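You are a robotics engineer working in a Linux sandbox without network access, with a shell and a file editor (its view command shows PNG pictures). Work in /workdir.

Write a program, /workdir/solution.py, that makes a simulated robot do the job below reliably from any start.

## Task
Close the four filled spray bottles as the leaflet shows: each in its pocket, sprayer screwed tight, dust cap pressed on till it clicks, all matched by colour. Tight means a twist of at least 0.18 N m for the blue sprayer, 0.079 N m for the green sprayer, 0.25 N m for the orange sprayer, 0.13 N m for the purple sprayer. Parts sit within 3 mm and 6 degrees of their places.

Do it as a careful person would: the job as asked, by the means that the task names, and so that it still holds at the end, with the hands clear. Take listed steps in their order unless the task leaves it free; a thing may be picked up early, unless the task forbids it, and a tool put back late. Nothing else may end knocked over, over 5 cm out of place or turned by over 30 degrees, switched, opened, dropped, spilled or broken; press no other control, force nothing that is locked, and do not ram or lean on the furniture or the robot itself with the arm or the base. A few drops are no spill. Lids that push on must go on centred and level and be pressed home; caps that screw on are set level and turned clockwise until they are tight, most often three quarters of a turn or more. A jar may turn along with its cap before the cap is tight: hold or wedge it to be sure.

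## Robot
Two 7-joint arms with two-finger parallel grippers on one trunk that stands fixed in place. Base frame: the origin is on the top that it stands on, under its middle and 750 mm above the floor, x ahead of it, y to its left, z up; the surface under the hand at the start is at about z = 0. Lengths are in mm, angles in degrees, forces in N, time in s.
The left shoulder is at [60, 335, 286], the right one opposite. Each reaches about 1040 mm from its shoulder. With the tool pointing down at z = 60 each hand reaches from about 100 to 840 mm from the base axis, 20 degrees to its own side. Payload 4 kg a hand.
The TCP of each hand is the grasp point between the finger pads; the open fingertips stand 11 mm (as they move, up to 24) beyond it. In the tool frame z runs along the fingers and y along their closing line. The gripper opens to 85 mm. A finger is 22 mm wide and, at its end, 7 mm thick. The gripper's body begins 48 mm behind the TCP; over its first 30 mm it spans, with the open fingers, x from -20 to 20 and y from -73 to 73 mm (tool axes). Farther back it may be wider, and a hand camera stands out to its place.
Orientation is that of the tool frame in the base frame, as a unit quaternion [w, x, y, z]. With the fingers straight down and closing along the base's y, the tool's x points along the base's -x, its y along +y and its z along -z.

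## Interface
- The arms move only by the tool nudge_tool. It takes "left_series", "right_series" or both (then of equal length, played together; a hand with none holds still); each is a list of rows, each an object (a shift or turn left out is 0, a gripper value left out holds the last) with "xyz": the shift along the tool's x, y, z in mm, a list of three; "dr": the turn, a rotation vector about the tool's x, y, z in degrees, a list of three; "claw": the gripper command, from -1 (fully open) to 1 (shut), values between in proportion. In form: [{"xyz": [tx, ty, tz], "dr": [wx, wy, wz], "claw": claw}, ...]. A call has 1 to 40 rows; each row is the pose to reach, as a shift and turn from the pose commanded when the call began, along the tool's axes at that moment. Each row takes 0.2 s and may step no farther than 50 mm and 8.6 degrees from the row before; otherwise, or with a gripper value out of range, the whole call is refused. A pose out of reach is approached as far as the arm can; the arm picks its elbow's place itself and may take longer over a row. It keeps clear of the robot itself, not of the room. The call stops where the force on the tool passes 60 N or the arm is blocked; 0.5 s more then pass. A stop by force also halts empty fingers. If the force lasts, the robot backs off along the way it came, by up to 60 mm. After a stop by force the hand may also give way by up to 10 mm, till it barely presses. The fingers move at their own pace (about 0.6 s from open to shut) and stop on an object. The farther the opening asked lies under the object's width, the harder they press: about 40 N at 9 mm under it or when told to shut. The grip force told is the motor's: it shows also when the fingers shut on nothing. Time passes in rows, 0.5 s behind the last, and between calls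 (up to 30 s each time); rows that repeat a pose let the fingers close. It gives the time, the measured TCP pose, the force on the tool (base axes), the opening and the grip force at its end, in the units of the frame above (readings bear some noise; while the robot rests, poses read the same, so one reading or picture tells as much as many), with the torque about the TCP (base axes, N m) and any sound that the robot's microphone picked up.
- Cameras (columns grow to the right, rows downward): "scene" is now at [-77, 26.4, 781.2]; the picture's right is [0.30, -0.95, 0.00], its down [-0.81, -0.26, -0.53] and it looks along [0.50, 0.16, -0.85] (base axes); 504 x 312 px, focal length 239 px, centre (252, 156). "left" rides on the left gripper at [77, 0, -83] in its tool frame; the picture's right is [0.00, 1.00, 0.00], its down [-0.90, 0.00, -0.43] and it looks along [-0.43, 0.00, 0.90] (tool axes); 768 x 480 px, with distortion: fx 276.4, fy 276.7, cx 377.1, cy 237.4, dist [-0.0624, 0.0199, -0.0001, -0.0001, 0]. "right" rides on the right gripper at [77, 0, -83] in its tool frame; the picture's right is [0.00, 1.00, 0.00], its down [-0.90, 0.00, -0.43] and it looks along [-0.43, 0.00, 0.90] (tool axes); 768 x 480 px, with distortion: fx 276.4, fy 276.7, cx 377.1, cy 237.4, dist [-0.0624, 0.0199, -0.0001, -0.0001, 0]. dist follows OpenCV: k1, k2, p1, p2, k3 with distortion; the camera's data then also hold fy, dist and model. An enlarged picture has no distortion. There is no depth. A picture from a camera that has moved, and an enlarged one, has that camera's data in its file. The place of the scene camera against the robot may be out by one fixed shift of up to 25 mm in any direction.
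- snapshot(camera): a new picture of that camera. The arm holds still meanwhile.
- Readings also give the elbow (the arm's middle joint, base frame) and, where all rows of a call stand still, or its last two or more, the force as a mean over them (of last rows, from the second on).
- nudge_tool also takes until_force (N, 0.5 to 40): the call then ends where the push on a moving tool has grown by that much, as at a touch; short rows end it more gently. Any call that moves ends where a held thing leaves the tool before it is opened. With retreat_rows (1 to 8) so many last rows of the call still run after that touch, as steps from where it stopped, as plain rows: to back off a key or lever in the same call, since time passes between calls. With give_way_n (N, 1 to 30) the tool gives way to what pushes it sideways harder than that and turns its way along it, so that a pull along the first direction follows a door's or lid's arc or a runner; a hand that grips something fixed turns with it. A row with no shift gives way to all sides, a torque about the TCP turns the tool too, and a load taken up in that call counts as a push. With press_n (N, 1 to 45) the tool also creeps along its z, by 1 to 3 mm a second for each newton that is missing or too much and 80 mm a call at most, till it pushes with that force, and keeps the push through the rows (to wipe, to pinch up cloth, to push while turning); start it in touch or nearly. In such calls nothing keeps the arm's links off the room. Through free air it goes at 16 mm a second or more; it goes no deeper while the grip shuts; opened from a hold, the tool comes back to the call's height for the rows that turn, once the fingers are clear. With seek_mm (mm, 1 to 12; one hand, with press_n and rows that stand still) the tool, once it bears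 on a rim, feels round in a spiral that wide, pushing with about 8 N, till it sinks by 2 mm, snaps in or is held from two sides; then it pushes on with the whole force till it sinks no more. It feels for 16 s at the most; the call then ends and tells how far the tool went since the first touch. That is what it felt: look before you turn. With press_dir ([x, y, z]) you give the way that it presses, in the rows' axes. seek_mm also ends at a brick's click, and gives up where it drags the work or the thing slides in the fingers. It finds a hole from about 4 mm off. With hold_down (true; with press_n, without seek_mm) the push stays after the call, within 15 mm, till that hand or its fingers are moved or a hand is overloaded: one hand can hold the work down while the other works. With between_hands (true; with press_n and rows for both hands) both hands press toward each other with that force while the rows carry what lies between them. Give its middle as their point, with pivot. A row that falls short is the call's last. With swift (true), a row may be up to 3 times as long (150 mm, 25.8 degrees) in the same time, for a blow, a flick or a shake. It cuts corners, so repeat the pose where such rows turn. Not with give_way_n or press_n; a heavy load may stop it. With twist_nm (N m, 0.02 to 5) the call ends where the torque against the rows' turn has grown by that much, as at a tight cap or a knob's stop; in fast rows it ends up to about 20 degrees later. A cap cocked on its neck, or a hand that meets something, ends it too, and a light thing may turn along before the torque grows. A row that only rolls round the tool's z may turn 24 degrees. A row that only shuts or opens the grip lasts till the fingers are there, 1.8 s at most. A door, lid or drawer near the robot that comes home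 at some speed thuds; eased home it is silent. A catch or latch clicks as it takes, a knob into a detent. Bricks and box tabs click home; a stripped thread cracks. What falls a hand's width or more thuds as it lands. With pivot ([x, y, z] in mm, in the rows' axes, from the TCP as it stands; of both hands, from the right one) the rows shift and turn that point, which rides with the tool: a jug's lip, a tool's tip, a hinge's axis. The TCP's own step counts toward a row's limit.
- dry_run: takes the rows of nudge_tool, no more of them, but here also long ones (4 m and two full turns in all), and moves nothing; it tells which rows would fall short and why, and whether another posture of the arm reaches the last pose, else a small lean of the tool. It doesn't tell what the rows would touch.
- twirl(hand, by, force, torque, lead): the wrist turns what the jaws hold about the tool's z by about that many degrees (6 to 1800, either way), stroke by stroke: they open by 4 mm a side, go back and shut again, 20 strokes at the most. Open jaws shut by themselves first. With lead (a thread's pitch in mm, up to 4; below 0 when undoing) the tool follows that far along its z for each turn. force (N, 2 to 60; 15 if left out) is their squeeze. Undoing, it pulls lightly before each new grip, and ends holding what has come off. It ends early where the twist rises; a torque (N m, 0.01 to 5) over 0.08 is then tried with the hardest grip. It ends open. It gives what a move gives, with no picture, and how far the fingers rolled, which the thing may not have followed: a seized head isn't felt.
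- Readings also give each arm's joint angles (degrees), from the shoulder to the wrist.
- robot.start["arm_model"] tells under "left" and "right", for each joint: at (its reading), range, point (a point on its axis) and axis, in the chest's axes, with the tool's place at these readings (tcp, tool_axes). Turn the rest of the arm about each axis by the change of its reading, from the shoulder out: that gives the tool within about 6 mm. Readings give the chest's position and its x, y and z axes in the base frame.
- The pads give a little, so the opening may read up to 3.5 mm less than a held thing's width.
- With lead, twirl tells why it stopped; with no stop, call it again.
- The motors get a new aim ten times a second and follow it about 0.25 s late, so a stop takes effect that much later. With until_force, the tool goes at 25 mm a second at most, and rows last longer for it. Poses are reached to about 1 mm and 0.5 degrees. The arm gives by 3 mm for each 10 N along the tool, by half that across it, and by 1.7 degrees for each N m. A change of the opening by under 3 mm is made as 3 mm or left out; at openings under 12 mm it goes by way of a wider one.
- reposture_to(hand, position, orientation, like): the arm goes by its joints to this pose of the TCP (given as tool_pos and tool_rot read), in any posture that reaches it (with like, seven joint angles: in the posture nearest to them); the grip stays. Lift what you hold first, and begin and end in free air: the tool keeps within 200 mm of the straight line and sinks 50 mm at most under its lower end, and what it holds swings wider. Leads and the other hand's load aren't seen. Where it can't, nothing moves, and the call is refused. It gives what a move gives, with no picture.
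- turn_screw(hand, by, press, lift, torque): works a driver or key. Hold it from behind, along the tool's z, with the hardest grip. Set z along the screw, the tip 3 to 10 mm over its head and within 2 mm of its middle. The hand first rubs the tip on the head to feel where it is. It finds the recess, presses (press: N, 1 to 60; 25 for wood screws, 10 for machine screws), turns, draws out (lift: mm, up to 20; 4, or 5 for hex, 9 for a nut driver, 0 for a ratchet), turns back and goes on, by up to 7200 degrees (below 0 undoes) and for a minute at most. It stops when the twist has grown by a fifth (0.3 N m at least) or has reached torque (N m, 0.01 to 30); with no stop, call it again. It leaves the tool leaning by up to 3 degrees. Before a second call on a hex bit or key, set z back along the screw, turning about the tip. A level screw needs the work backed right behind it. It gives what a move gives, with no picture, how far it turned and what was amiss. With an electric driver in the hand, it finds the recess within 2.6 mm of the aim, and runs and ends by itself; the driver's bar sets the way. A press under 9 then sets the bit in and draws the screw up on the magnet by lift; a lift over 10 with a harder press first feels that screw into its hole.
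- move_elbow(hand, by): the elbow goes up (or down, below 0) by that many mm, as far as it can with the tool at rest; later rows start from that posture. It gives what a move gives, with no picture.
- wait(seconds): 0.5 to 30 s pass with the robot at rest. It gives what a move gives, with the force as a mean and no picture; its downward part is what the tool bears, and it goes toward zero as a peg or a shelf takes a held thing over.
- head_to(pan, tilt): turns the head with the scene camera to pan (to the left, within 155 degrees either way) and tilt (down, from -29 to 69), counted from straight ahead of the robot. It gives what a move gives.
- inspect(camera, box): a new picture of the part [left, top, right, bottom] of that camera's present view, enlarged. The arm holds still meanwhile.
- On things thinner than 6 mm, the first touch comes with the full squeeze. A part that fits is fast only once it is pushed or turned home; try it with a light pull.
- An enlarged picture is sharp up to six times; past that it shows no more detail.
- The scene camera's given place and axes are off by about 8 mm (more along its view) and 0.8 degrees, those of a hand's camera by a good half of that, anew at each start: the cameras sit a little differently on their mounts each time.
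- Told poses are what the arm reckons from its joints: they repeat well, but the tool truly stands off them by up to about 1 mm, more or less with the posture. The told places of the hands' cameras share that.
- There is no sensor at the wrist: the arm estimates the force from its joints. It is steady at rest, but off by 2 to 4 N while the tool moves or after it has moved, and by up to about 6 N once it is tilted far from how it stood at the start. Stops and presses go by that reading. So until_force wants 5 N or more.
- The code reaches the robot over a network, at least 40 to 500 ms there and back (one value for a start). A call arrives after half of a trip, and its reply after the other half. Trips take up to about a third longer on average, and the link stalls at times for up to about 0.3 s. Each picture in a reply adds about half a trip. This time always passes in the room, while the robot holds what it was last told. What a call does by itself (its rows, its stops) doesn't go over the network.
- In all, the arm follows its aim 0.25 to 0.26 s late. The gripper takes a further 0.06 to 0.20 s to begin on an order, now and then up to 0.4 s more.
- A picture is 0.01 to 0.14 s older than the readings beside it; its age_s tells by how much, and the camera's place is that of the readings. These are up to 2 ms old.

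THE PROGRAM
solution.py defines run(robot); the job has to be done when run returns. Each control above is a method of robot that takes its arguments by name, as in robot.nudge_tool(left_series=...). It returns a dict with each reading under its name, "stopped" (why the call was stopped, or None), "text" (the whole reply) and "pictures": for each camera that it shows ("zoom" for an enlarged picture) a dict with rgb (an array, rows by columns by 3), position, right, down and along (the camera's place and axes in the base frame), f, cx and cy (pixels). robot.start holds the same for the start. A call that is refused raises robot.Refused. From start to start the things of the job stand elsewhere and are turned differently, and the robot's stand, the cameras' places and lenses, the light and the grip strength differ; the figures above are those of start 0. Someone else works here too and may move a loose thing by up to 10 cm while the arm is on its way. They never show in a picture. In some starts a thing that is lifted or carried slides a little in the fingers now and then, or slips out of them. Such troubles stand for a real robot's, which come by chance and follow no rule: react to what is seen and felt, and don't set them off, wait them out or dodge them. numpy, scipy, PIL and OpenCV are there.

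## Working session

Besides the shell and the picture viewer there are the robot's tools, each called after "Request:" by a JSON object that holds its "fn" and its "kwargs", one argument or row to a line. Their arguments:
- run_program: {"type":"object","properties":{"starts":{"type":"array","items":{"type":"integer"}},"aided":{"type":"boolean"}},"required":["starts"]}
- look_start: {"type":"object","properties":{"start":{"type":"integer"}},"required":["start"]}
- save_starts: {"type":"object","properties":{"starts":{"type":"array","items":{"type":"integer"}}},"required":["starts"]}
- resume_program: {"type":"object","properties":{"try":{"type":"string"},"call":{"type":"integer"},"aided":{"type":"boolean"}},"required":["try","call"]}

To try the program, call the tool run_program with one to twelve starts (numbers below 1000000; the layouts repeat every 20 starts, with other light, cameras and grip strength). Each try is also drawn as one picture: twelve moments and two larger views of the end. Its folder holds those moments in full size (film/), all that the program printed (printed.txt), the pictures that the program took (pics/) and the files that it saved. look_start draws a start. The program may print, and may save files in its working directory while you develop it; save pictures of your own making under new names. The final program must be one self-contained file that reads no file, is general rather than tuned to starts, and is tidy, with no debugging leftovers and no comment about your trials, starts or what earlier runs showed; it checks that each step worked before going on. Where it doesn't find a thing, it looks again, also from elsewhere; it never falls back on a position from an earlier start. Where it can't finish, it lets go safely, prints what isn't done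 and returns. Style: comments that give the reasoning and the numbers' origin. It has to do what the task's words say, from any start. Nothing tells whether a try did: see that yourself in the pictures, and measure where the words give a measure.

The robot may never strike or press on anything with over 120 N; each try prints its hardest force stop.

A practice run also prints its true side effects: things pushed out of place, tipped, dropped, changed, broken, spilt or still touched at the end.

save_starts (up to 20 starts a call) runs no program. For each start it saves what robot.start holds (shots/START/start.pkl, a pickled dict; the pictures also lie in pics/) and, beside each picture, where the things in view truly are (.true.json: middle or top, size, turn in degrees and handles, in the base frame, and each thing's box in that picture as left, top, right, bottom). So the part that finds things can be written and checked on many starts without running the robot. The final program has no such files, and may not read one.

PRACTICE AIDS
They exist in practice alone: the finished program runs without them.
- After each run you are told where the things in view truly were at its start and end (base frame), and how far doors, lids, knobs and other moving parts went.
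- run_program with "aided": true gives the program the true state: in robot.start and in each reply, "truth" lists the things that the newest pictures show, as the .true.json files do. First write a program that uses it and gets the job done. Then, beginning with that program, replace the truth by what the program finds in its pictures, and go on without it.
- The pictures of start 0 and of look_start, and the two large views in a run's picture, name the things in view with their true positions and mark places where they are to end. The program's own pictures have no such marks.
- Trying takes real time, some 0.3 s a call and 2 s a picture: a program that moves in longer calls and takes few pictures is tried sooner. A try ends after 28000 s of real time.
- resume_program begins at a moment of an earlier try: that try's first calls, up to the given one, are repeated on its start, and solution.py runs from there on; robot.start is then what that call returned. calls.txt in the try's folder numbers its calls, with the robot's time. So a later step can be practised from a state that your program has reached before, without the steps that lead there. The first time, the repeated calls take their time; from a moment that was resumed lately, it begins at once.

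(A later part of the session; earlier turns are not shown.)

```bash
cd /workdir; cat src/vision.py src/dev.py
```

```text
HUE = {"orange": 26.0, "green": 146.0, "blue": 217.0, "purple": 262.0}
ARC = np.radians(np.arange(0.0, 360.0, 10.0))


class View:
    def __init__(self, picture, tool_rot, mount, gain=1.0):
        self.rgb = cv2.GaussianBlur((picture["rgb"] * gain).astype(np.float32), (0, 0), 0.6)
        u, _, vt = np.linalg.svd(np.array([picture["right"], picture["down"], picture["along"]]).T)
        self.told_eye, self.told_axes = np.array(picture["position"], float), u @ vt
        self.focal = np.array([picture["f"], picture.get("fy", picture["f"])])
        self.centre = np.array([picture["cx"], picture["cy"]])
        self.dist = np.array(picture.get("dist", np.zeros(5)), float)
        self.tool_rot, self.tints = tool_rot, {}
        self.aim(mount)

    def aim(self, mount):
        self.eye = self.told_eye + self.tool_rot @ mount[:3]
        self.axes = Rotation.from_rotvec(self.tool_rot @ mount[3:], degrees=True).as_matrix() @ self.told_axes

    def project(self, points):
        q = (points - self.eye) @ self.axes
        x = np.clip(q[..., :2] / np.maximum(q[..., 2:], 1e-3), -3.0, 3.0)
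        k1, k2, p1, p2, k3 = self.dist
        r2 = (x * x).sum(-1, keepdims=True)
        skew = np.array([p2, p1])
        x = x * (1 + r2 * (k1 + r2 * (k2 + r2 * k3)) + 2 * (x @ skew)[..., None]) + r2 * skew
        return x * self.focal + self.centre

    def tint(self, colour):
        if colour not in self.tints:
            r, g, b = np.moveaxis(self.rgb, -1, 0)
            chroma = ((r - (g + b) / 2) + 0.866j * (g - b)) * np.exp(-1j * np.radians(HUE[colour]))
            self.tints[colour] = np.maximum(chroma.real - 1.5 * np.abs(chroma.imag), 0).astype(np.float32)
        return self.tints[colour]

    def sample(self, colour, uv):
        return map_coordinates(self.tint(colour), [uv[..., 1], uv[..., 0]], order=1, cval=np.nan)


def spokes(angles):
    return np.stack([np.cos(angles), np.sin(angles), 0 * angles], -1)


def circle(r, z, angles, out, up=0.0):
    s = spokes(angles)
    return np.stack([r * s + z * UP, np.cross(UP, s), out * s + up * UP], 1)


def flanks(r, low, high, eye, out):
    away = np.hypot(eye[0], eye[1])
    sides = spokes(np.arctan2(eye[1], eye[0]) + np.array([1, -1]) * np.arccos(min(r / away, 1.0)))
    return np.array([[r * s + z * UP, UP, out * s] for s in sides for z in np.arange(low + 1.0, high, 2.0)])


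def ring(eye):
    return np.vstack([circle(30.5, 0.0, ARC, 3.0), circle(24.0, 0.0, ARC, -3.0)])


def band(eye):
    near = np.arctan2(eye[1], eye[0]) + np.radians(np.linspace(-66, 66, 22))
    return np.vstack([circle(19.6, BAND[1], near, 0.0, 4.5), circle(19.6, BAND[0], near, 0.0, -4.5)])


BAND = [46.0, 56.0]


def stack(*drums):
    def outline(eye):
        edge = np.vstack([part for r, low, high in drums for part in
                          (circle(r, low, ARC, 2.2), circle(r, high, ARC, 2.2), flanks(r, low, high, eye, 2.2))])
        # Keep the points just outside of which the line of sight misses every drum.
        ray = edge[:, 0] + 0.1 * edge[:, 2] - eye
        free = np.ones(len(edge), bool)
        for r, low, high in drums:
            ends = np.sort((np.array([low, high]) - eye[2]) / ray[:, 2:], axis=1)
            t = np.clip(-(ray[:, :2] @ eye[:2]) / (ray[:, :2] ** 2).sum(1), ends[:, 0], ends[:, 1])
            free &= np.linalg.norm(eye[:2] + t[:, None] * ray[:, :2], axis=1) > r
        return edge[free]
    return outline


def hem(r):
    def outline(eye):
        return circle(r, 0.0, np.arctan2(eye[1], eye[0]) + np.radians(np.linspace(-60, 60, 24)), 0.0, -2.5)
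    return outline


sprayer = stack((11.0, 0.0, 16.0), (8.25, 16.0, 22.5), (6.65, 22.5, 41.0))
cap = stack((9.75, 0.0, 28.5))
capped = stack((11.0, 0.0, 16.0), (9.75, 16.0, 45.0))


def trace(view, shape, foot, rot=np.eye(3)):
    edge = shape((view.eye - foot) @ rot)
    point, along, outward = np.moveaxis(edge @ rot.T, 1, 0)
    uv = view.project(foot + point)
    normal = (view.project(foot + point + 0.01 * along) - uv)[:, ::-1] * (1, -1)
    normal /= np.linalg.norm(normal, axis=1, keepdims=True) + 1e-12
    margin = ((view.project(foot + point + outward) - uv) * normal).sum(1, keepdims=True)
    return edge[:, 0], uv, normal * np.sign(margin), np.maximum(np.abs(margin), 1.5)


def match(view, shape, colour, foot, shifts):
    points, _, normal, margin = (a[::2] for a in trace(view, shape, foot))
    uv = view.project(points + (foot + shifts)[:, None])
    inner, outer = view.sample(colour, uv - margin * normal), view.sample(colour, uv + margin * normal)
    return np.nan_to_num(np.clip((inner - outer) / np.maximum(inner, 25.0), -0.8, 0.8) / 0.8).mean(1)


def search(view, shape, colour, around, radius, count=1):
    grid = np.mgrid[-15:16:2, -15:16:2, :1].reshape(3, -1).T.astype(float)
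    n = int(np.ceil((radius - 16) / 32))
    found = []
    for tile in around + 32.0 * np.mgrid[-n:n + 1, -n:n + 1, :1].reshape(3, -1).T:
        if np.linalg.norm(tile - around) > radius + 20:
            continue
        box = view.project(tile + shape(view.eye - tile)[::5, 0] + grid[[0, 15, -16, -1], None]).reshape(-1, 2)
        (u0, v0), (u1, v1) = np.maximum(box.min(0), 0).astype(int), np.maximum(box.max(0), 0).astype(int)
        if view.tint(colour)[v0:v1, u0:u1].max(initial=0) < 15:
            continue
        score = match(view, shape, colour, tile, grid)
        found.append((float(score.max()), tile + grid[score.argmax()]))
    best = []
    for score, foot in sorted(found, key=lambda f: -f[0]):
        if len(best) < count and all(np.linalg.norm(foot - other) > 20 for _, other in best):
            best.append((score, foot))
    return best


def edges(view, shape, colour, foot, rot=np.eye(3), reach=2.0):
    points, uv, normal, _ = trace(view, shape, foot, rot)
    scale = view.focal[0] / max(1.0, (foot + rot @ points.mean(0) - view.eye) @ view.axes[:, 2])
    span = max(3.0, reach * scale)
    steps = np.arange(-span - 1.0, span + 1.01, 0.25)
    profile = view.sample(colour, uv[:, None] + steps[:, None] * normal[:, None])
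    seen = np.isfinite(profile).all(1)
    profile = np.nan_to_num(profile)
    fall = profile[:, :-8] - profile[:, 8:]
    peak = fall.argmax(1)
    strength = fall.max(1)
    weight = np.maximum(fall - 0.5 * strength[:, None], 0) * (np.abs(np.arange(fall.shape[1]) - peak[:, None]) <= 8)
    offset = (weight * steps[4:-4]).sum(1) / (weight.sum(1) + 1e-9)
    good = seen & (strength > 5) & (peak > 0) & (peak < fall.shape[1] - 1)
    return points[good], (uv + offset[:, None] * normal)[good], normal[good], len(points), scale


def misfit(view, found, foot, rot=np.eye(3)):
    points, uv, normal, _, scale = found
    return ((view.project(foot + points @ rot.T) - uv) * normal).sum(1)


def refine(view, shape, colour, foot, free=np.eye(3)[:2]):
    share = 0.0
    for reach in (2.5, 1.5):
        found = edges(view, shape, colour, foot, reach=reach)
        if len(found[0]) < 10:
            return foot, 0.0
        fit = least_squares(lambda d: np.append(misfit(view, found, foot + d @ free), 0.1 * d), np.zeros(2), loss="cauchy", f_scale=0.7)
        foot = foot + fit.x @ free
        share = (np.abs(fit.fun[:-2]) < max(1.0, 0.6 * found[4])).sum() / found[3]
    return foot, share


def judge(view, shape, colour, foot):
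    foot, share = refine(view, shape, colour, foot)
    return foot, (share + match(view, shape, colour, foot, np.zeros((1, 3)))[0]) / 2

import pickle
np.set_printoptions(suppress=True,precision=2,linewidth=200)
_LOGF=open('log.txt','w')
TRUE={}
BOT={'blue':'fresh','green':'mint','orange':'orange','purple':'lavender'}
def note(*a):
    print(*a,file=_LOGF,flush=True)
def LOG(arm, rows, options, reply):
    s=arm.side
    extra=[l[:170] for l in reply['text'].split('\n') if l and not l.startswith(('left_','right_','chest','head','time','left joints','right joints','stops so far','hardest press'))]
    extra=['TOUCH' if 'as much as was asked' in l else l for l in extra]
    note(f"  [{reply['time']:.0f}] {s[0]} n{len(rows)}", options or '', reply[s+'_tool_pos'], 'h%.0f l%.0f'%(arm.heading,arm.lean), 'j',[round(j) for j in reply[s+'_joint angles']],'F',reply[s+'_force'],'Tz',reply[s+'_wrist_torque'][2],'w',reply[s+'_grip_width'],reply[s+'_gripper_force'],'ey',round(reply[s+'_elbow'][1]), extra or '')
NPIC=[0]
def keep(reply, arm, name, mount=None, gain=1.0):
    NPIC[0]+=1
    TRUE.clear(); TRUE.update({t['name']:{k:t.get(k) for k in ('centre','yaw','tilt','foot_top_z')} for t in reply.get('truth') or []})
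    p=dict(list(reply['pictures'].values())[0]); p['truth']=reply.get('truth'); p['tool']=(arm.pos,arm.rot,arm.width); p['side']=arm.side; p['mount']=mount; p['gain']=gain
    p['rgb']=cv2.imencode('.png',p['rgb'])[1]
    if name!='yaw': pickle.dump(p,open(f'{NPIC[0]:03d}_{name}.pkl','wb')); note('PIC',NPIC[0],name)
    return reply
def truth_error(kind,colour,foot):
    n,h={'bottle':(BOT[colour]+' cleaner bottle',44.2),'sprayer':(colour+' sprayer',-24.8),'cap':(colour+' dust cap',14.2)}[kind]
    if n not in TRUE: return np.full(3,np.nan)
    return (foot-(np.array(TRUE[n]['centre'])-h*UP)).round(1)
def yaw_note(robot,arm,colour):
    if 'truth' not in robot.start: return
    keep(robot.snapshot(camera=arm.side),arm,'yaw')
    a,b=TRUE.get(BOT[colour]+' cleaner bottle'),TRUE.get(colour+' sprayer')
    note('YAW',colour,a and (a['centre'],a['tilt']),a and b and (a['yaw']-b['yaw'])%360, TRUE.get('capping block',{}).get('centre'))
```

```bash
cd /workdir; sed -n 1,420p src/job.py
```

```text
COLOURS = ("blue", "green", "orange", "purple")
SHAPE = {"bottle": band, "sprayer": sprayer, "cap": cap}
HEM = {"bottle": band, "sprayer": hem(11.0), "cap": hem(9.75)}
SIZE = {"bottle": 38.8, "sprayer": 22.0, "cap": 19.5}
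SQUEEZE = {"bottle": 30.0, "sprayer": 10.0, "cap": 14.0}
OPENING = {"bottle": 56.0, "sprayer": 38.0, "cap": 36.0}
RING_Z, FLOOR_Z, TRAY_Z, RACK_Z = 30.0, 8.0, 4.0, 82.0
NECK_Z, SET_ON_Z, SCREWED_Z, CAPPED_Z = 96.5, 88.7, 85.0, 101.5
LEVELS = {"bottle": (0.0, TRAY_Z, FLOOR_Z, RING_Z), "sprayer": (RACK_Z,), "cap": (0.0, RING_Z, RACK_Z)}
TIP = 23.5
PARK = {"left": ((230.0, 490.0, 430.0), 20.0), "right": ((330.0, -270.0, 350.0), 45.0)}
TIGHT = {"blue": 0.18, "green": 0.079, "orange": 0.25, "purple": 0.13}


def span(a, b):
    return float(np.linalg.norm(np.asarray(a)[:2] - np.asarray(b)[:2]))


def gap(point, a, b):
    way = (b - a)[:2]
    return span(point, a + (b - a) * np.clip((point - a)[:2] @ way / max(way @ way, 1e-6), 0.0, 1.0))


def hops(spacing, heading):
    rings = ((1.0, 0.0), (1.73, 30.0), (2.0, 0.0))
    return [np.zeros(3)] + [spacing * r * toward(heading + first + a) for r, first in rings for a in (0, 180, 60, 240, 120, 300)]


class Load:
    def __init__(self, arm, kind, colour, foot, lean):
        self.arm, self.kind, self.colour = arm, kind, colour
        self.origin, self.heading, self.lean = foot, arm.heading, lean
        self.offset = arm.rot.T @ (foot - arm.pos) * (1, 0, 1)

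    @property
    def foot(self):
        return self.arm.pos + self.arm.rot @ self.offset

    @property
    def held(self):
        return self.arm.width > SQUEEZE[self.kind] + 2.0

    def carry(self, foot, heading=None, tilt=0.0, **options):
        heading = self.arm.heading if heading is None else heading
        lean = self.lean + tilt
        touched = self.arm.go(foot - frame(heading, lean) @ self.offset, heading, lean, **options)
        if not self.held:
            raise Setback("it slipped out of the fingers")
        return touched

    def measure(self, view, lifted=True):
        outline, lower, foot = SHAPE[self.kind], HEM[self.kind], self.foot
        dz = 0.0  # dev
        if lifted:
            drops = np.arange(-20.0, 3.1)[:, None] * UP
            score = match(view, outline, self.colour, foot, drops) + match(view, lower, self.colour, foot, drops)
            sunk, share = refine(view, lower, self.colour, foot + drops[score.argmax()], np.array([self.arm.rot[:, 1], UP]))
            dz = (round(sunk[2] - foot[2], 1), drops[score.argmax()][2], round(share, 2))  # dev
            if share > 0.4 and sunk[2] < foot[2] - 2.5:
                foot = sunk
        seen, share = refine(view, lower, self.colour, foot)
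        note("INHAND", self.kind, self.colour, lifted, dz, round(share, 2), (self.arm.rot.T @ (seen - self.foot)).round(1), "err", truth_error(self.kind, self.colour, seen))  # dev
        if share > 0.4:
            self.offset = self.arm.rot.T @ (seen - self.arm.pos)
        return share > 0.25

    def lower(self, xy, rim, seat):
        above = at(xy, rim + 3.0)
        self.carry(above, hold=2)
        if span(self.foot, above) > 0.4:
            self.carry(above, hold=2)
        before = self.foot  # dev
        self.sink(seat)
        note("HOP", self.kind, self.colour, self.arm.rot.T @ at(before - xy, 0), self.foot[2].round(1))  # dev
        return self.foot[2] < seat + 0.4 * (rim - seat)

    def sink(self, seat):
        way = self.foot[2] - seat + 4.0
        self.arm.shift(-way * UP, rows=int(way / 2.0) + 1, hold=1, until_force=6)
        if not self.held:
            raise Setback("it slipped out of the fingers")

    def feel_in(self, xy, rim, seat, spacing):
        if not any(self.lower(xy + hop, rim, seat) for hop in hops(spacing, self.arm.heading)):
            raise Setback("it would not go in")

    def hook_on(self, xy):
        if self.lower(xy, NECK_Z, SET_ON_Z):
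            return
        rim, out, across = self.foot[2], toward(self.arm.heading), toward(self.arm.heading + 90.0)
        for aside, deeper in ((0.0, 0.0), (1.2, 0.5), (-1.2, 1.0)):
            aim = at(xy + aside * across, rim - deeper)
            self.carry(aim + 4.0 * UP)
            self.carry(aim + 2.5 * out + 4.0 * UP, tilt=10.0)
            self.carry(aim + 2.5 * out + 0.3 * UP, tilt=10.0, step=2.0)
            a = self.foot - aim  # dev
            self.carry(aim - 1.5 * out, tilt=10.0, step=1.0, hold=0)
            b = self.foot - aim  # dev
            self.carry(aim - 2.5 * out - 3.5 * UP, tilt=10.0, step=1.0, until_force=6)
            c = self.foot - aim  # dev
            if self.foot[2] < aim[2] - 2.0:
                self.carry(at(xy, self.foot[2] - 0.5), until_force=6)
                self.sink(rim - (NECK_Z - SET_ON_Z))
            note("HOOK", self.colour, aside, round(rim, 1), *[np.array([v @ out, v @ across, v[2]]).round(1) for v in (a, b, c)], (self.foot[2] - rim).round(1))  # dev
            if self.foot[2] < rim - 5.5:
                return
        raise Setback("the collar would not go over the neck")


class Job:
    def __init__(self, robot):
        self.robot = robot
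        readings = dict(robot.start)
        self.left, self.right = Arm(robot, "left", readings), Arm(robot, "right", readings)
        self.mount, self.gain = dict.fromkeys(SHOULDER, np.zeros(6)), dict.fromkeys(SHOULDER, 1.0)
        self.pocket, self.place, self.seated = {}, {}, set()
        self.strokes = dict.fromkeys(COLOURS, 0)
        self.active, self.load, self.row = None, None, 0.0

    def look(self, arm, name="x"):
        reply = self.robot.snapshot(camera=arm.side)
        keep(reply, arm, name, self.mount[arm.side], self.gain[arm.side])  # dev
        return View(reply["pictures"][arm.side], arm.rot, self.mount[arm.side], self.gain[arm.side])

    def park(self, arm):
        pos, heading = PARK[arm.side]
        if arm.pos[2] < 190.0:
            arm.go(at(arm.pos, 195.0))
        if arm is self.left:
            arm.go([340.0, 400.0, 300.0], heading, 0.0)
            arm.raise_elbow()
        arm.go(pos, heading, 0.0, width=40.0)
        arm.raise_elbow()

    def use(self, arm):
        if self.active is not arm:
            self.park(self.right if arm is self.left else self.left)
            if self.active is not None:
                arm.go([340.0, 400.0, 300.0] if arm is self.left else [320.0, 60.0, 260.0], None, 0.0)
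            self.active = arm
        return arm

    def arm_for(self, xy):
        far = span(xy, SHOULDER["right"]) > 690.0 and span(xy, SHOULDER["left"]) > 235.0
        return self.left if far else self.right

    @property
    def block(self):
        return np.mean(list(self.pocket.values()), axis=0)

    def find_rings(self, view, around, radius):
        found = {}
        for colour in COLOURS:
            for score, foot in search(view, ring, colour, at(around[colour], RING_Z), radius):
                if score > 0.45:
                    found[colour] = refine(view, ring, colour, foot)[0]
        return found

    def find_block(self):
        arm = self.use(self.right)
        for pos in ([310.0, 130.0, 320.0], [260.0, 180.0, 280.0], [360.0, 60.0, 340.0]):
            arm.go(pos, 180.0, 0.0, width=85.0, hold=2)
            found = self.find_rings(self.look(arm, "survey"), dict.fromkeys(COLOURS, (280.0, 220.0)), 260.0)
            if len(found) == 4:
                self.pocket = found
                return
        raise Setback("the block is not to be seen")

    def calibrate(self, arm):
        poses = [((0, 0), 195.0, 90.0), ((70, -30), 130.0, 90.0), ((70, -30), 130.0, -80.0), ((0, 0), 195.0, -80.0)]
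        views, shots = [], []
        for offset, z, heading in poses:
            arm.go(at(self.block[:2] + offset, z), heading, 0.0, width=85.0, hold=2)
            view = self.look(arm, "calib")
            found = self.find_rings(view, self.pocket, 30.0)
            shots += [(len(views), c, edges(view, ring, c, foot)) for c, foot in found.items()]
            views.append(view)

        def residuals(x, most):
            feet = {c: at(xy, RING_Z) for c, xy in zip(COLOURS, x[6:14].reshape(4, 2))}
            slack = x[14:].reshape(-1, 3)
            for view in views:
                view.aim(x[:6])
            pixels = np.concatenate([misfit(views[k], found, feet[c] + slack[k]) for k, c, found in shots])
            gaps = np.sort([span(feet[a], feet[b]) for a in COLOURS for b in COLOURS if a < b])
            square = gaps - 75.0 * np.sqrt([1, 1, 1, 1, 2, 2])
            return np.concatenate([most * np.tanh(pixels / most), square / 0.1, x[:3] / 3.0, x[3:6] / 0.4, x[14:] / 0.4])

        x = np.concatenate([np.zeros(6)] + [self.pocket[c][:2] for c in COLOURS] + [np.zeros(3 * len(views))])
        for most in (50.0, 1.0):
            fit = least_squares(residuals, x, args=(most,))
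            x = fit.x
        self.mount[arm.side] = x[:6]
        self.pocket = {c: at(xy, RING_Z) for c, xy in zip(COLOURS, x[6:14].reshape(4, 2))}
        patch = self.block + np.mgrid[-8:9:4, -8:9:4, :1].reshape(3, -1).T
        white = [view.rgb[v, u] for view in views for u, v in view.project(patch).round().astype(int)]
        self.gain[arm.side] *= 165.0 / np.median(white, axis=0)
        note("CALIB", self.gain[arm.side], arm.side, x[:6].round(2), self.block.round(1), len(shots), fit.fun.std().round(3), x[14:].round(1), TRUE.get("capping block"))  # dev

    def track_block(self, view):
        found = self.find_rings(view, self.pocket, 14.0)
        if len(found) < 2:
            found = self.find_rings(view, self.pocket, 140.0)
        if len(found) < 2:
            raise Setback("the block is not to be seen")
        old, new = (np.array([complex(*d[c][:2]) for c in found]) for d in (self.pocket, found))
        turn = np.vdot(old - old.mean(), new - new.mean())
        before = self.block  # dev
        for c, foot in self.pocket.items():
            z = (complex(*foot[:2]) - old.mean()) * turn / abs(turn) + new.mean()
            self.pocket[c] = at((z.real, z.imag), RING_Z)
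        note("BLOCK", len(found), self.block.round(1), (self.block - before).round(1), np.degrees(np.angle(turn)).round(1))  # dev

    def find_pocket(self, view, colour):
        for score, foot in search(view, ring, colour, self.pocket[colour], 14.0):
            foot, quality = judge(view, ring, colour, foot)
            note("RING", colour, foot.round(1), round(quality, 2), (foot - self.pocket[colour]).round(1))  # dev
            if quality > 0.35 and span(foot, self.pocket[colour]) < 5.0:
                return foot
        self.track_block(view)
        return self.pocket[colour]

    def make_room(self):
        nearest = min(span(p, SHOULDER["left"]) for p in self.pocket.values())
        if nearest > 143.0:
            return
        arm = self.use(self.right)
        a, b = sorted(self.pocket.values(), key=lambda p: -p[0])[:2]
        heading = wrap(2 * (bearing(a - b) + 90.0)) / 2
        wall = (a + b) / 2
        by = next((d for d in range(8, 42) if min(span(p + (d, 0, 0), SHOULDER["left"]) for p in self.pocket.values()) > 148.0), 42)
        arm.go(at(wall, 150.0), heading, 0.0, width=48.0)
        arm.go(at(wall, 62.0), hold=2)
        arm.go(at(wall, 38.0), until_force=10)
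        arm.grip(30.0)
        arm.shift((by, 0.0, 0.0), rows=8, hold=1)
        arm.grip(46.0)
        arm.shift(60.0 * UP, rows=3)
        self.pocket = {c: p + (by, 0, 0) for c, p in self.pocket.items()}
        arm.go(at(self.block, 195.0), width=85.0, hold=2)
        self.track_block(self.look(arm, "shifted"))

    def find(self, view, kind, colour, around, radius):
        best, least = None, 0.6
        for _, foot in search(view, SHAPE[kind], colour, around, radius, count=3):
            foot, quality = judge(view, SHAPE[kind], colour, foot)
            sight = foot + 50.0 * UP - view.eye
            behind = view.eye + sight * (RING_Z - view.eye[2]) / sight[2]
            if kind == "bottle" and span(foot, self.pocket[colour]) > 8.0 and span(behind, self.pocket[colour]) < 45.0:
                continue
            rival = {"sprayer": cap, "cap": sprayer}.get(kind)
            if quality > least and not (rival and judge(view, rival, colour, foot)[1] > quality):
                best, least = foot, quality
        note("FIND", kind, colour, *([] if best is None else [best.round(1), round(least, 2), "err", truth_error(kind, colour, best)]))  # dev
        return best

    def viewpoints(self, kind):
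        if kind == "bottle":
            around = at(self.block + (50.0, -190.0, 0.0), TRAY_Z)
            spots = (((0, 130), 90.0), ((-70, 110), 120.0), ((60, 90), 50.0), ((0, 0), -70.0))
        else:
            around = at(self.block + (20.0, 205.0, 0.0), RACK_Z)
            spots = (((50, -30), 0.0), ((20, -90), -70.0), ((90, -50), -30.0), ((60, -160), -40.0))
        return around, [(at(around[:2] + spot, 200.0 if kind == "bottle" else 250.0), heading) for spot, heading in spots]

    def survey(self, arm, kind, colours):
        around, poses = self.viewpoints(kind)
        missing = list(colours)
        for pos, heading in poses:
            arm.go(pos, heading, 0.0, width=85.0, hold=2)
            view = self.look(arm, "survey_" + kind)
            for colour in list(missing):
                foot = self.find(view, kind, colour, around, 220.0)
                if foot is not None:
                    self.place[kind, colour] = foot
                    missing.remove(colour)
            if not missing:
                return

    def relocate(self, arm, kind, colour):
        around, poses = self.viewpoints(kind)
        sightings = []
        for pos, heading in poses:
            arm.go(at(arm.pos, max(arm.pos[2], 190.0)))
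            arm.go(pos, heading, 0.0, width=85.0, hold=2)
            view = self.look(arm, f"relocate_{kind}_{colour}")
            seen = [self.find(view, kind, colour, at(around, z), 300.0) for z in LEVELS[kind]]
            pairs = [(span(a, b), (a + b) / 2) for old in sightings for a, b in zip(old, seen) if a is not None and b is not None]
            sightings.append(seen)
            if pairs and min(p[0] for p in pairs) < 5.0:
                self.place[kind, colour] = min(pairs, key=lambda p: p[0])[1]
                note("RELOCATED", kind, colour, self.place[kind, colour], truth_error(kind, colour, self.place[kind, colour]))  # dev
                return
        self.place.pop((kind, colour), None)
        raise Setback(f"the {kind} is nowhere to be seen standing")

    def take(self, arm, kind, colour, heading, lean, grasp, hover):
        foot = self.place[kind, colour]
        above = foot + grasp + hover
        arm.go(at(above, max(above[2], min(arm.pos[2], 200.0))), heading, lean, width=OPENING[kind])
        arm.raise_elbow()
        arm.go(above, heading, lean, hold=2)
        seen = self.find(self.look(arm, f"hover_{kind}_{colour}"), kind, colour, foot, 16.0)
        del self.place[kind, colour]
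        if seen is None:
            raise Setback(f"the {kind} is not where it was")
        arm.go(at(seen + grasp, above[2] - 15.0), heading, lean, hold=2)
        if arm.go(seen + grasp, heading, lean, step=10.0, until_force=8):
            raise Setback(f"the fingers met something beside the {kind}")
        if abs(arm.grip(SQUEEZE[kind]) - SIZE[kind]) > 3.0:
            raise Setback(f"the fingers missed the {kind}")
        load = Load(arm, kind, colour, seen, lean)
        if not load.measure(self.look(arm, f"gripped_{kind}_{colour}"), lifted=False):
            raise Setback(f"the {kind} does not sit in the fingers as it should")
        self.load = load
        return load

    def release(self, rise):
        arm = self.load.arm
        arm.grip(OPENING[self.load.kind] - 2.0)
        self.load = None
        arm.shift(rise * UP, rows=3)

    def bottles(self):
        standing = {c: p for (kind, c), p in self.place.items() if kind == "bottle"}
        return standing | {c: self.pocket[c] for c in self.seated}

    def bottle_order(self, colours):
        def leeway(order):
            standing, total = self.bottles(), 0.0
            for colour in order:
                start = standing.pop(colour, self.pocket[colour])
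                total += min([65.0] + [gap(p, start, self.pocket[colour]) for p in standing.values()])
                standing[colour] = self.pocket[colour]
            return total
        return max(permutations(colours), key=leeway)

    def seat_bottle(self, colour):
        arm = self.use(self.arm_for(self.pocket[colour]))
        if ("bottle", colour) not in self.place:
            self.relocate(arm, "bottle", colour)
        foot = self.place["bottle", colour]
        others = [p for c, p in self.bottles().items() if c != colour]

        def finger_room(heading):
            half = 55.0 * toward(heading + 90.0)
            return min([40.0] + [gap(p, foot - half, foot + half) for p in others])

        heading = max((90.0, 70.0, 110.0, 45.0, 20.0), key=finger_room)
        load = self.take(arm, "bottle", colour, heading, 0.0, 62.0 * UP, 75.0 * UP + 45.0 * toward(heading))
        load.carry(at(load.foot, RING_Z + 12.0), step=12.0)
        view = self.look(arm, "lifted_bottle_" + colour)
        load.measure(view)
        for other in set(COLOURS) - self.seated - {colour}:
            seen = self.find(view, "bottle", other, at((load.foot + self.pocket[colour]) / 2, TRAY_Z), 130.0)
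            if seen is not None and span(seen, self.place.get(("bottle", other), (0, 0))) > 15.0:
                self.place["bottle", other] = seen
        for _ in range(3):
            pocket = self.pocket[colour]
            if any(gap(p, load.foot, pocket) < 56.0 for p in self.bottles().values()):
                load.carry(at(load.foot, NECK_Z + 15.0), step=18.0)
                load.carry(at(pocket, NECK_Z + 15.0), 45.0, step=20.0)
            load.carry(at(pocket, RING_Z + 12.0), 45.0, step=18.0, hold=2)
            view = self.look(arm, "over_bottle_" + colour)
            load.measure(view)
            seen = self.find_pocket(view, colour)
            if span(seen, pocket) < 6.0:
                break
        load.feel_in(seen, RING_Z + 1.0, FLOOR_Z, 2.5)
        self.release(60.0)
        arm.go(at(self.pocket[colour] + 35.0 * toward(45.0), 150.0), hold=2)
        if self.find(self.look(arm, "seated_" + colour), "bottle", colour, at(self.pocket[colour], FLOOR_Z), 10.0) is None:
            raise Setback("the bottle does not stand in its pocket")
        self.seated.add(colour)

    def survey_rack(self, kind, colours):
        self.survey(self.use(self.left), kind, colours)
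        row = np.array([p[:2] for (k, _), p in self.place.items() if k == kind])
        if len(row) > 1:
            self.row = wrap(2 * bearing(np.linalg.svd(row - row.mean(0))[2][0])) / 2
        return sorted(colours, key=lambda c: -self.place.get((kind, c), (0.0,))[0])

    def take_from_rack(self, kind, colour, tips_z, end_z):
        arm = self.use(self.left)
        if (kind, colour) not in self.place:
            self.relocate(arm, kind, colour)
        heading = bearing(self.pocket[colour] - SHOULDER["left"])
        ends = ((self.place[kind, colour] + tips_z * UP, self.row), (at(self.pocket[colour], end_z + tips_z - 10.0), heading))
        for lean in np.arange(0.0, 28.0, 2.0):
            if all(np.linalg.norm(tips - (TIP + WRIST) * frame(h, lean)[:, 2] - SHOULDER["left"]) > 256.0 for tips, h in ends):
                break
        x, _, z = frame(self.row, lean).T
        grasp = (tips_z + 7.0 * np.sin(np.radians(lean))) * UP - TIP * z - 0.18 * lean * x
        return self.take(arm, kind, colour, self.row, float(lean), grasp, 50.0 * UP), heading

    def set_sprayer(self, colour):
        load, heading = self.take_from_rack("sprayer", colour, 3.5, SET_ON_Z)
        arm, start = load.arm, load.foot
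        load.carry(start + 35.0 * UP, step=12.0, hold=0)
        load.carry(start + 80.0 * UP - 3.5 * toward(self.row - 90.0), step=10.0, hold=0)
        load.carry(at(start, 218.0), step=25.0)
        for _ in range(3):
            pocket = self.pocket[colour]
            load.carry(at(pocket - 7.0 * toward(heading - 90.0), 218.0), heading, step=25.0, hold=2)
            view = self.look(arm, "over_sprayer_" + colour)
            load.measure(view)
            neck = self.find_pocket(view, colour)
            if span(neck, pocket) < 6.0:
                break
        for turn in (0, 60, -60, 120, -120, 180):
            bend = 7.0 * toward(heading - 90.0 + turn)
            load.carry(at(neck - bend, NECK_Z + 80.0), step=15.0, hold=2)
            if not (load.carry(at(neck - bend, NECK_Z + 64.0), step=4.0, hold=0, until_force=6)
                    or load.carry(at(neck, NECK_Z + 34.0), step=5.0, hold=0, until_force=6)):
                break
            load.carry(at(load.foot, NECK_Z + 80.0), step=10.0)
        else:
            raise Setback("the tube would not go into the neck")
        load.carry(at(neck, NECK_Z + 5.0), step=5.0, hold=2, until_force=6)
```

```bash
cd /workdir; sed -n 421,900p src/job.py
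```

```text
        view = self.look(arm, "near_sprayer_" + colour)
        load.measure(view)
        seen = self.find(view, "bottle", colour, at(neck, FLOOR_Z), 6.0)
        load.hook_on(neck if seen is None else seen)
        self.release(55.0)
        self.find(self.look(arm, "set_" + colour), "sprayer", colour, at(neck, SET_ON_Z), 10.0)  # dev

    def find_sprayer(self, arm, colour, z):
        for heading, height in ((95.0, 172.0), (20.0, 200.0), (-60.0, 172.0)):
            pocket = self.pocket[colour]
            arm.go(at(pocket, max(height, min(arm.pos[2], 200.0))), heading, 0.0, width=40.0, hold=2)
            view = self.look(arm, "screw_" + colour)
            foot = self.find(view, "sprayer", colour, at(pocket, z), 10.0)
            if foot is not None and span(foot, pocket) < 4.5:
                return foot
            self.track_block(view)
        raise Setback("the sprayer does not sit on its bottle")

    def grip_step(self, arm, foot):
        tips = foot[2] + 16.0 + 1.2
        for _ in range(4):
            arm.go(at(foot, tips + TIP), 95.0, 0.0, width=40.0, step=15.0, hold=2)
            width = arm.grip(0.0)
            if abs(width - 16.5) < 1.5:
                return
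            arm.grip(40.0)
            tips += 2.0 if width > 16.5 else -2.0
        raise Setback("the fingers found no hold on the sprayer")

    def tighten(self, arm, colour, centre, idle):
        need = TIGHT[colour]
        force = float(np.clip(need / 0.0035, 30.0, 45.0))
        wedge = 0.007 * force < 1.5 * need
        inward = toward(bearing(self.block - centre))

        def turn_to(heading, lean):
            rot = Rotation.from_rotvec(lean * np.cross(UP, inward), degrees=True).as_matrix() @ frame(heading)
            aim = centre + (arm.pos[2] - FLOOR_Z) * np.tan(np.radians(lean)) * inward
            xyz, dr = arm.rot.T @ at(aim - arm.pos, 0.0), Rotation.from_matrix(arm.rot.T @ rot).as_rotvec(degrees=True)
            n = 2 + int(np.linalg.norm(dr) / 5.0)
            arm.play([{"xyz": (xyz * k / n).tolist(), "dr": (dr * k / n).tolist()} for k in range(1, n + 1)], press_n=force)
            return arm.twist - idle

        arm.press(force)
        heading, twists = 60.0, []
        turn_to(heading, 3.0)
        for lean in (3.0, 4.5, 5.5, *np.arange(6.0, 10.1, 0.5)) if wedge else (3.0,) * 8:
            heading -= 6.0
            twists.append(turn_to(heading, lean))
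            note("TWIST", colour, round(lean, 1), round(twists[-1], 2), arm.read("force"), "off", (arm.pos - centre)[:2] @ inward[:2], "z", arm.pos[2])  # dev
            yaw_note(self.robot, arm, colour)  # dev
            twist = np.mean(twists[-3:] if wedge else twists)
            if len(twists) >= 4 and twist > 1.6 * need or np.hypot(*arm.read("force")[:2]) > 25.0:
                break
        turn_to(heading, 0.0)
        note("TIGHT", colour, round(twist, 2), round(idle, 2), arm.pos[2])  # dev
        return twist >= need and arm.pos[2] - TIP < SCREWED_Z + 16.0 + 3.2

    def screw(self, colour):
        arm = self.use(self.arm_for(self.pocket[colour]))

        def collar_z():
            return max(SET_ON_Z - 1.55 * self.strokes[colour], SCREWED_Z)

        foot = self.find_sprayer(arm, colour, collar_z())
        yaw_note(self.robot, arm, colour)  # dev
        idle, tight = [], False
        for last in [False] * (3 - self.strokes[colour]) + [True, False, True]:
            self.grip_step(arm, at(foot, collar_z()))
            idle.append(arm.twist)
            if last:
                tight = self.tighten(arm, colour, foot, np.mean(idle))
            else:
                turns = [{"dr": [0.0, 0.0, a]} for a in np.linspace(0.0, 180.0, 10)[1:]]
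                arm.play([{}] * 3 + turns + turns[-1:], press_n=28.0)
                self.strokes[colour] += 1
            arm.press(2.0)
            arm.grip(40.0)
            idle.append(arm.twist)
            note("STROKE", colour, self.strokes[colour], last, tight, np.round(idle, 2))  # dev
            if tight:
                arm.go(at(foot, 180.0), None, 0.0, step=25.0)
                return
            arm.go(at(foot, 138.0), None, 0.0, hold=0)
            arm.go(at(foot, 138.0), 95.0, 0.0, hold=0)
            arm.raise_elbow()
        raise Setback("it did not get tight")

    def set_cap(self, colour):
        load, heading = self.take_from_rack("cap", colour, 10.0, CAPPED_Z)
        arm = load.arm
        load.carry(at(load.foot, 150.0), step=18.0)
        for _ in range(3):
            load.carry(at(self.pocket[colour], 170.0), heading, step=25.0, hold=2)
            view = self.look(arm, "over_cap_" + colour)
            load.measure(view)
            foot = self.find(view, "sprayer", colour, at(self.pocket[colour], SCREWED_Z), 10.0)
            if foot is not None:
                break
            self.track_block(view)
        else:
            raise Setback("the sprayer is not to be seen")
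        arm.snapped = False
        load.feel_in(foot, SCREWED_Z + 43.0, CAPPED_Z, 1.5)
        for force in (16.0, 24.0):
            if not arm.snapped:
                arm.press(force, rows=6)
                note("CAPPRESS", colour, force, load.foot, arm.snapped)  # dev
        arm.press(2.0, rows=4)
        self.release(50.0)
        if not arm.snapped:
            self.push_cap(arm, foot)
        seen = self.find(self.look(arm, "capped_" + colour), "cap", colour, at(foot, CAPPED_Z), 10.0)
        note("CAP", colour, arm.snapped, TRUE.get(colour + " dust cap"))  # dev
        if seen is None or span(seen, foot) > 3.0:
            raise Setback("the cap does not sit on its sprayer")

    def push_cap(self, arm, foot):
        top = at(foot, CAPPED_Z + 28.5) - TIP * arm.rot[:, 2]
        arm.grip(0.0)
        arm.go(top + 10.0 * UP, hold=2)
        arm.go(top - 4.0 * UP, step=3.0, until_force=6)
        arm.press(26.0, rows=7)
        arm.press(2.0, rows=4)
        arm.go(top + 35.0 * UP, width=36.0, hold=2)

    def let_go(self):
        arm, load = self.active, self.load
        self.load = None
        if load and load.held:
            clear = {"bottle": NECK_Z + 15.0, "sprayer": 218.0, "cap": 150.0}[load.kind]
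            bend = (load.kind == "sprayer") * 3.5 * toward(load.heading - 90.0)
            load.carry(at(load.foot, clear), step=10.0)
            load.carry(at(load.origin - bend, clear), load.heading, step=20.0, hold=2)
            if not load.carry(load.origin - bend + 45.0 * UP, step=5.0, until_force=6):
                load.carry(load.origin - 3.0 * UP, step=4.0, until_force=6)
        elif arm.read("force")[2] > 8.0:
            arm.press(2.0)
        arm.grip(max(arm.width + 14.0, 30.0))
        arm.go(at(arm.pos, max(arm.pos[2], 195.0)), step=20.0)

    def attempt(self, step, colour, what):
        for _ in range(4):
            try:
                step(colour)
                return True
            except Setback as why:
                reason = why
                note("SETBACK", what, colour, why)  # dev
                with suppress(Setback):
                    self.let_go()
                self.look(self.active, "setback")  # dev
        print(f"Not done: {what.format(colour)} ({reason}), nor the later steps for that colour.")
        return False

    def do(self):
        self.find_block()
        self.calibrate(self.right)
        self.make_room()
        self.calibrate(self.use(self.left))
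        self.survey(self.use(self.right), "bottle", COLOURS)
        going = [c for c in self.bottle_order(COLOURS) if self.attempt(self.seat_bottle, c, "the {} bottle into its pocket")]
        going = [c for c in self.survey_rack("sprayer", going) if self.attempt(self.set_sprayer, c, "the {} sprayer onto its bottle")]
        going.sort(key=lambda c: self.arm_for(self.pocket[c]).side)
        going = [c for c in going if self.attempt(self.screw, c, "the {} sprayer screwed tight")]
        going = [c for c in self.survey_rack("cap", going) if self.attempt(self.set_cap, c, "the {} cap pressed on")]
        self.park(self.active)


def run(robot):
    try:
        Job(robot).do()
    except Setback as why:
        print("Not done:", why)
```

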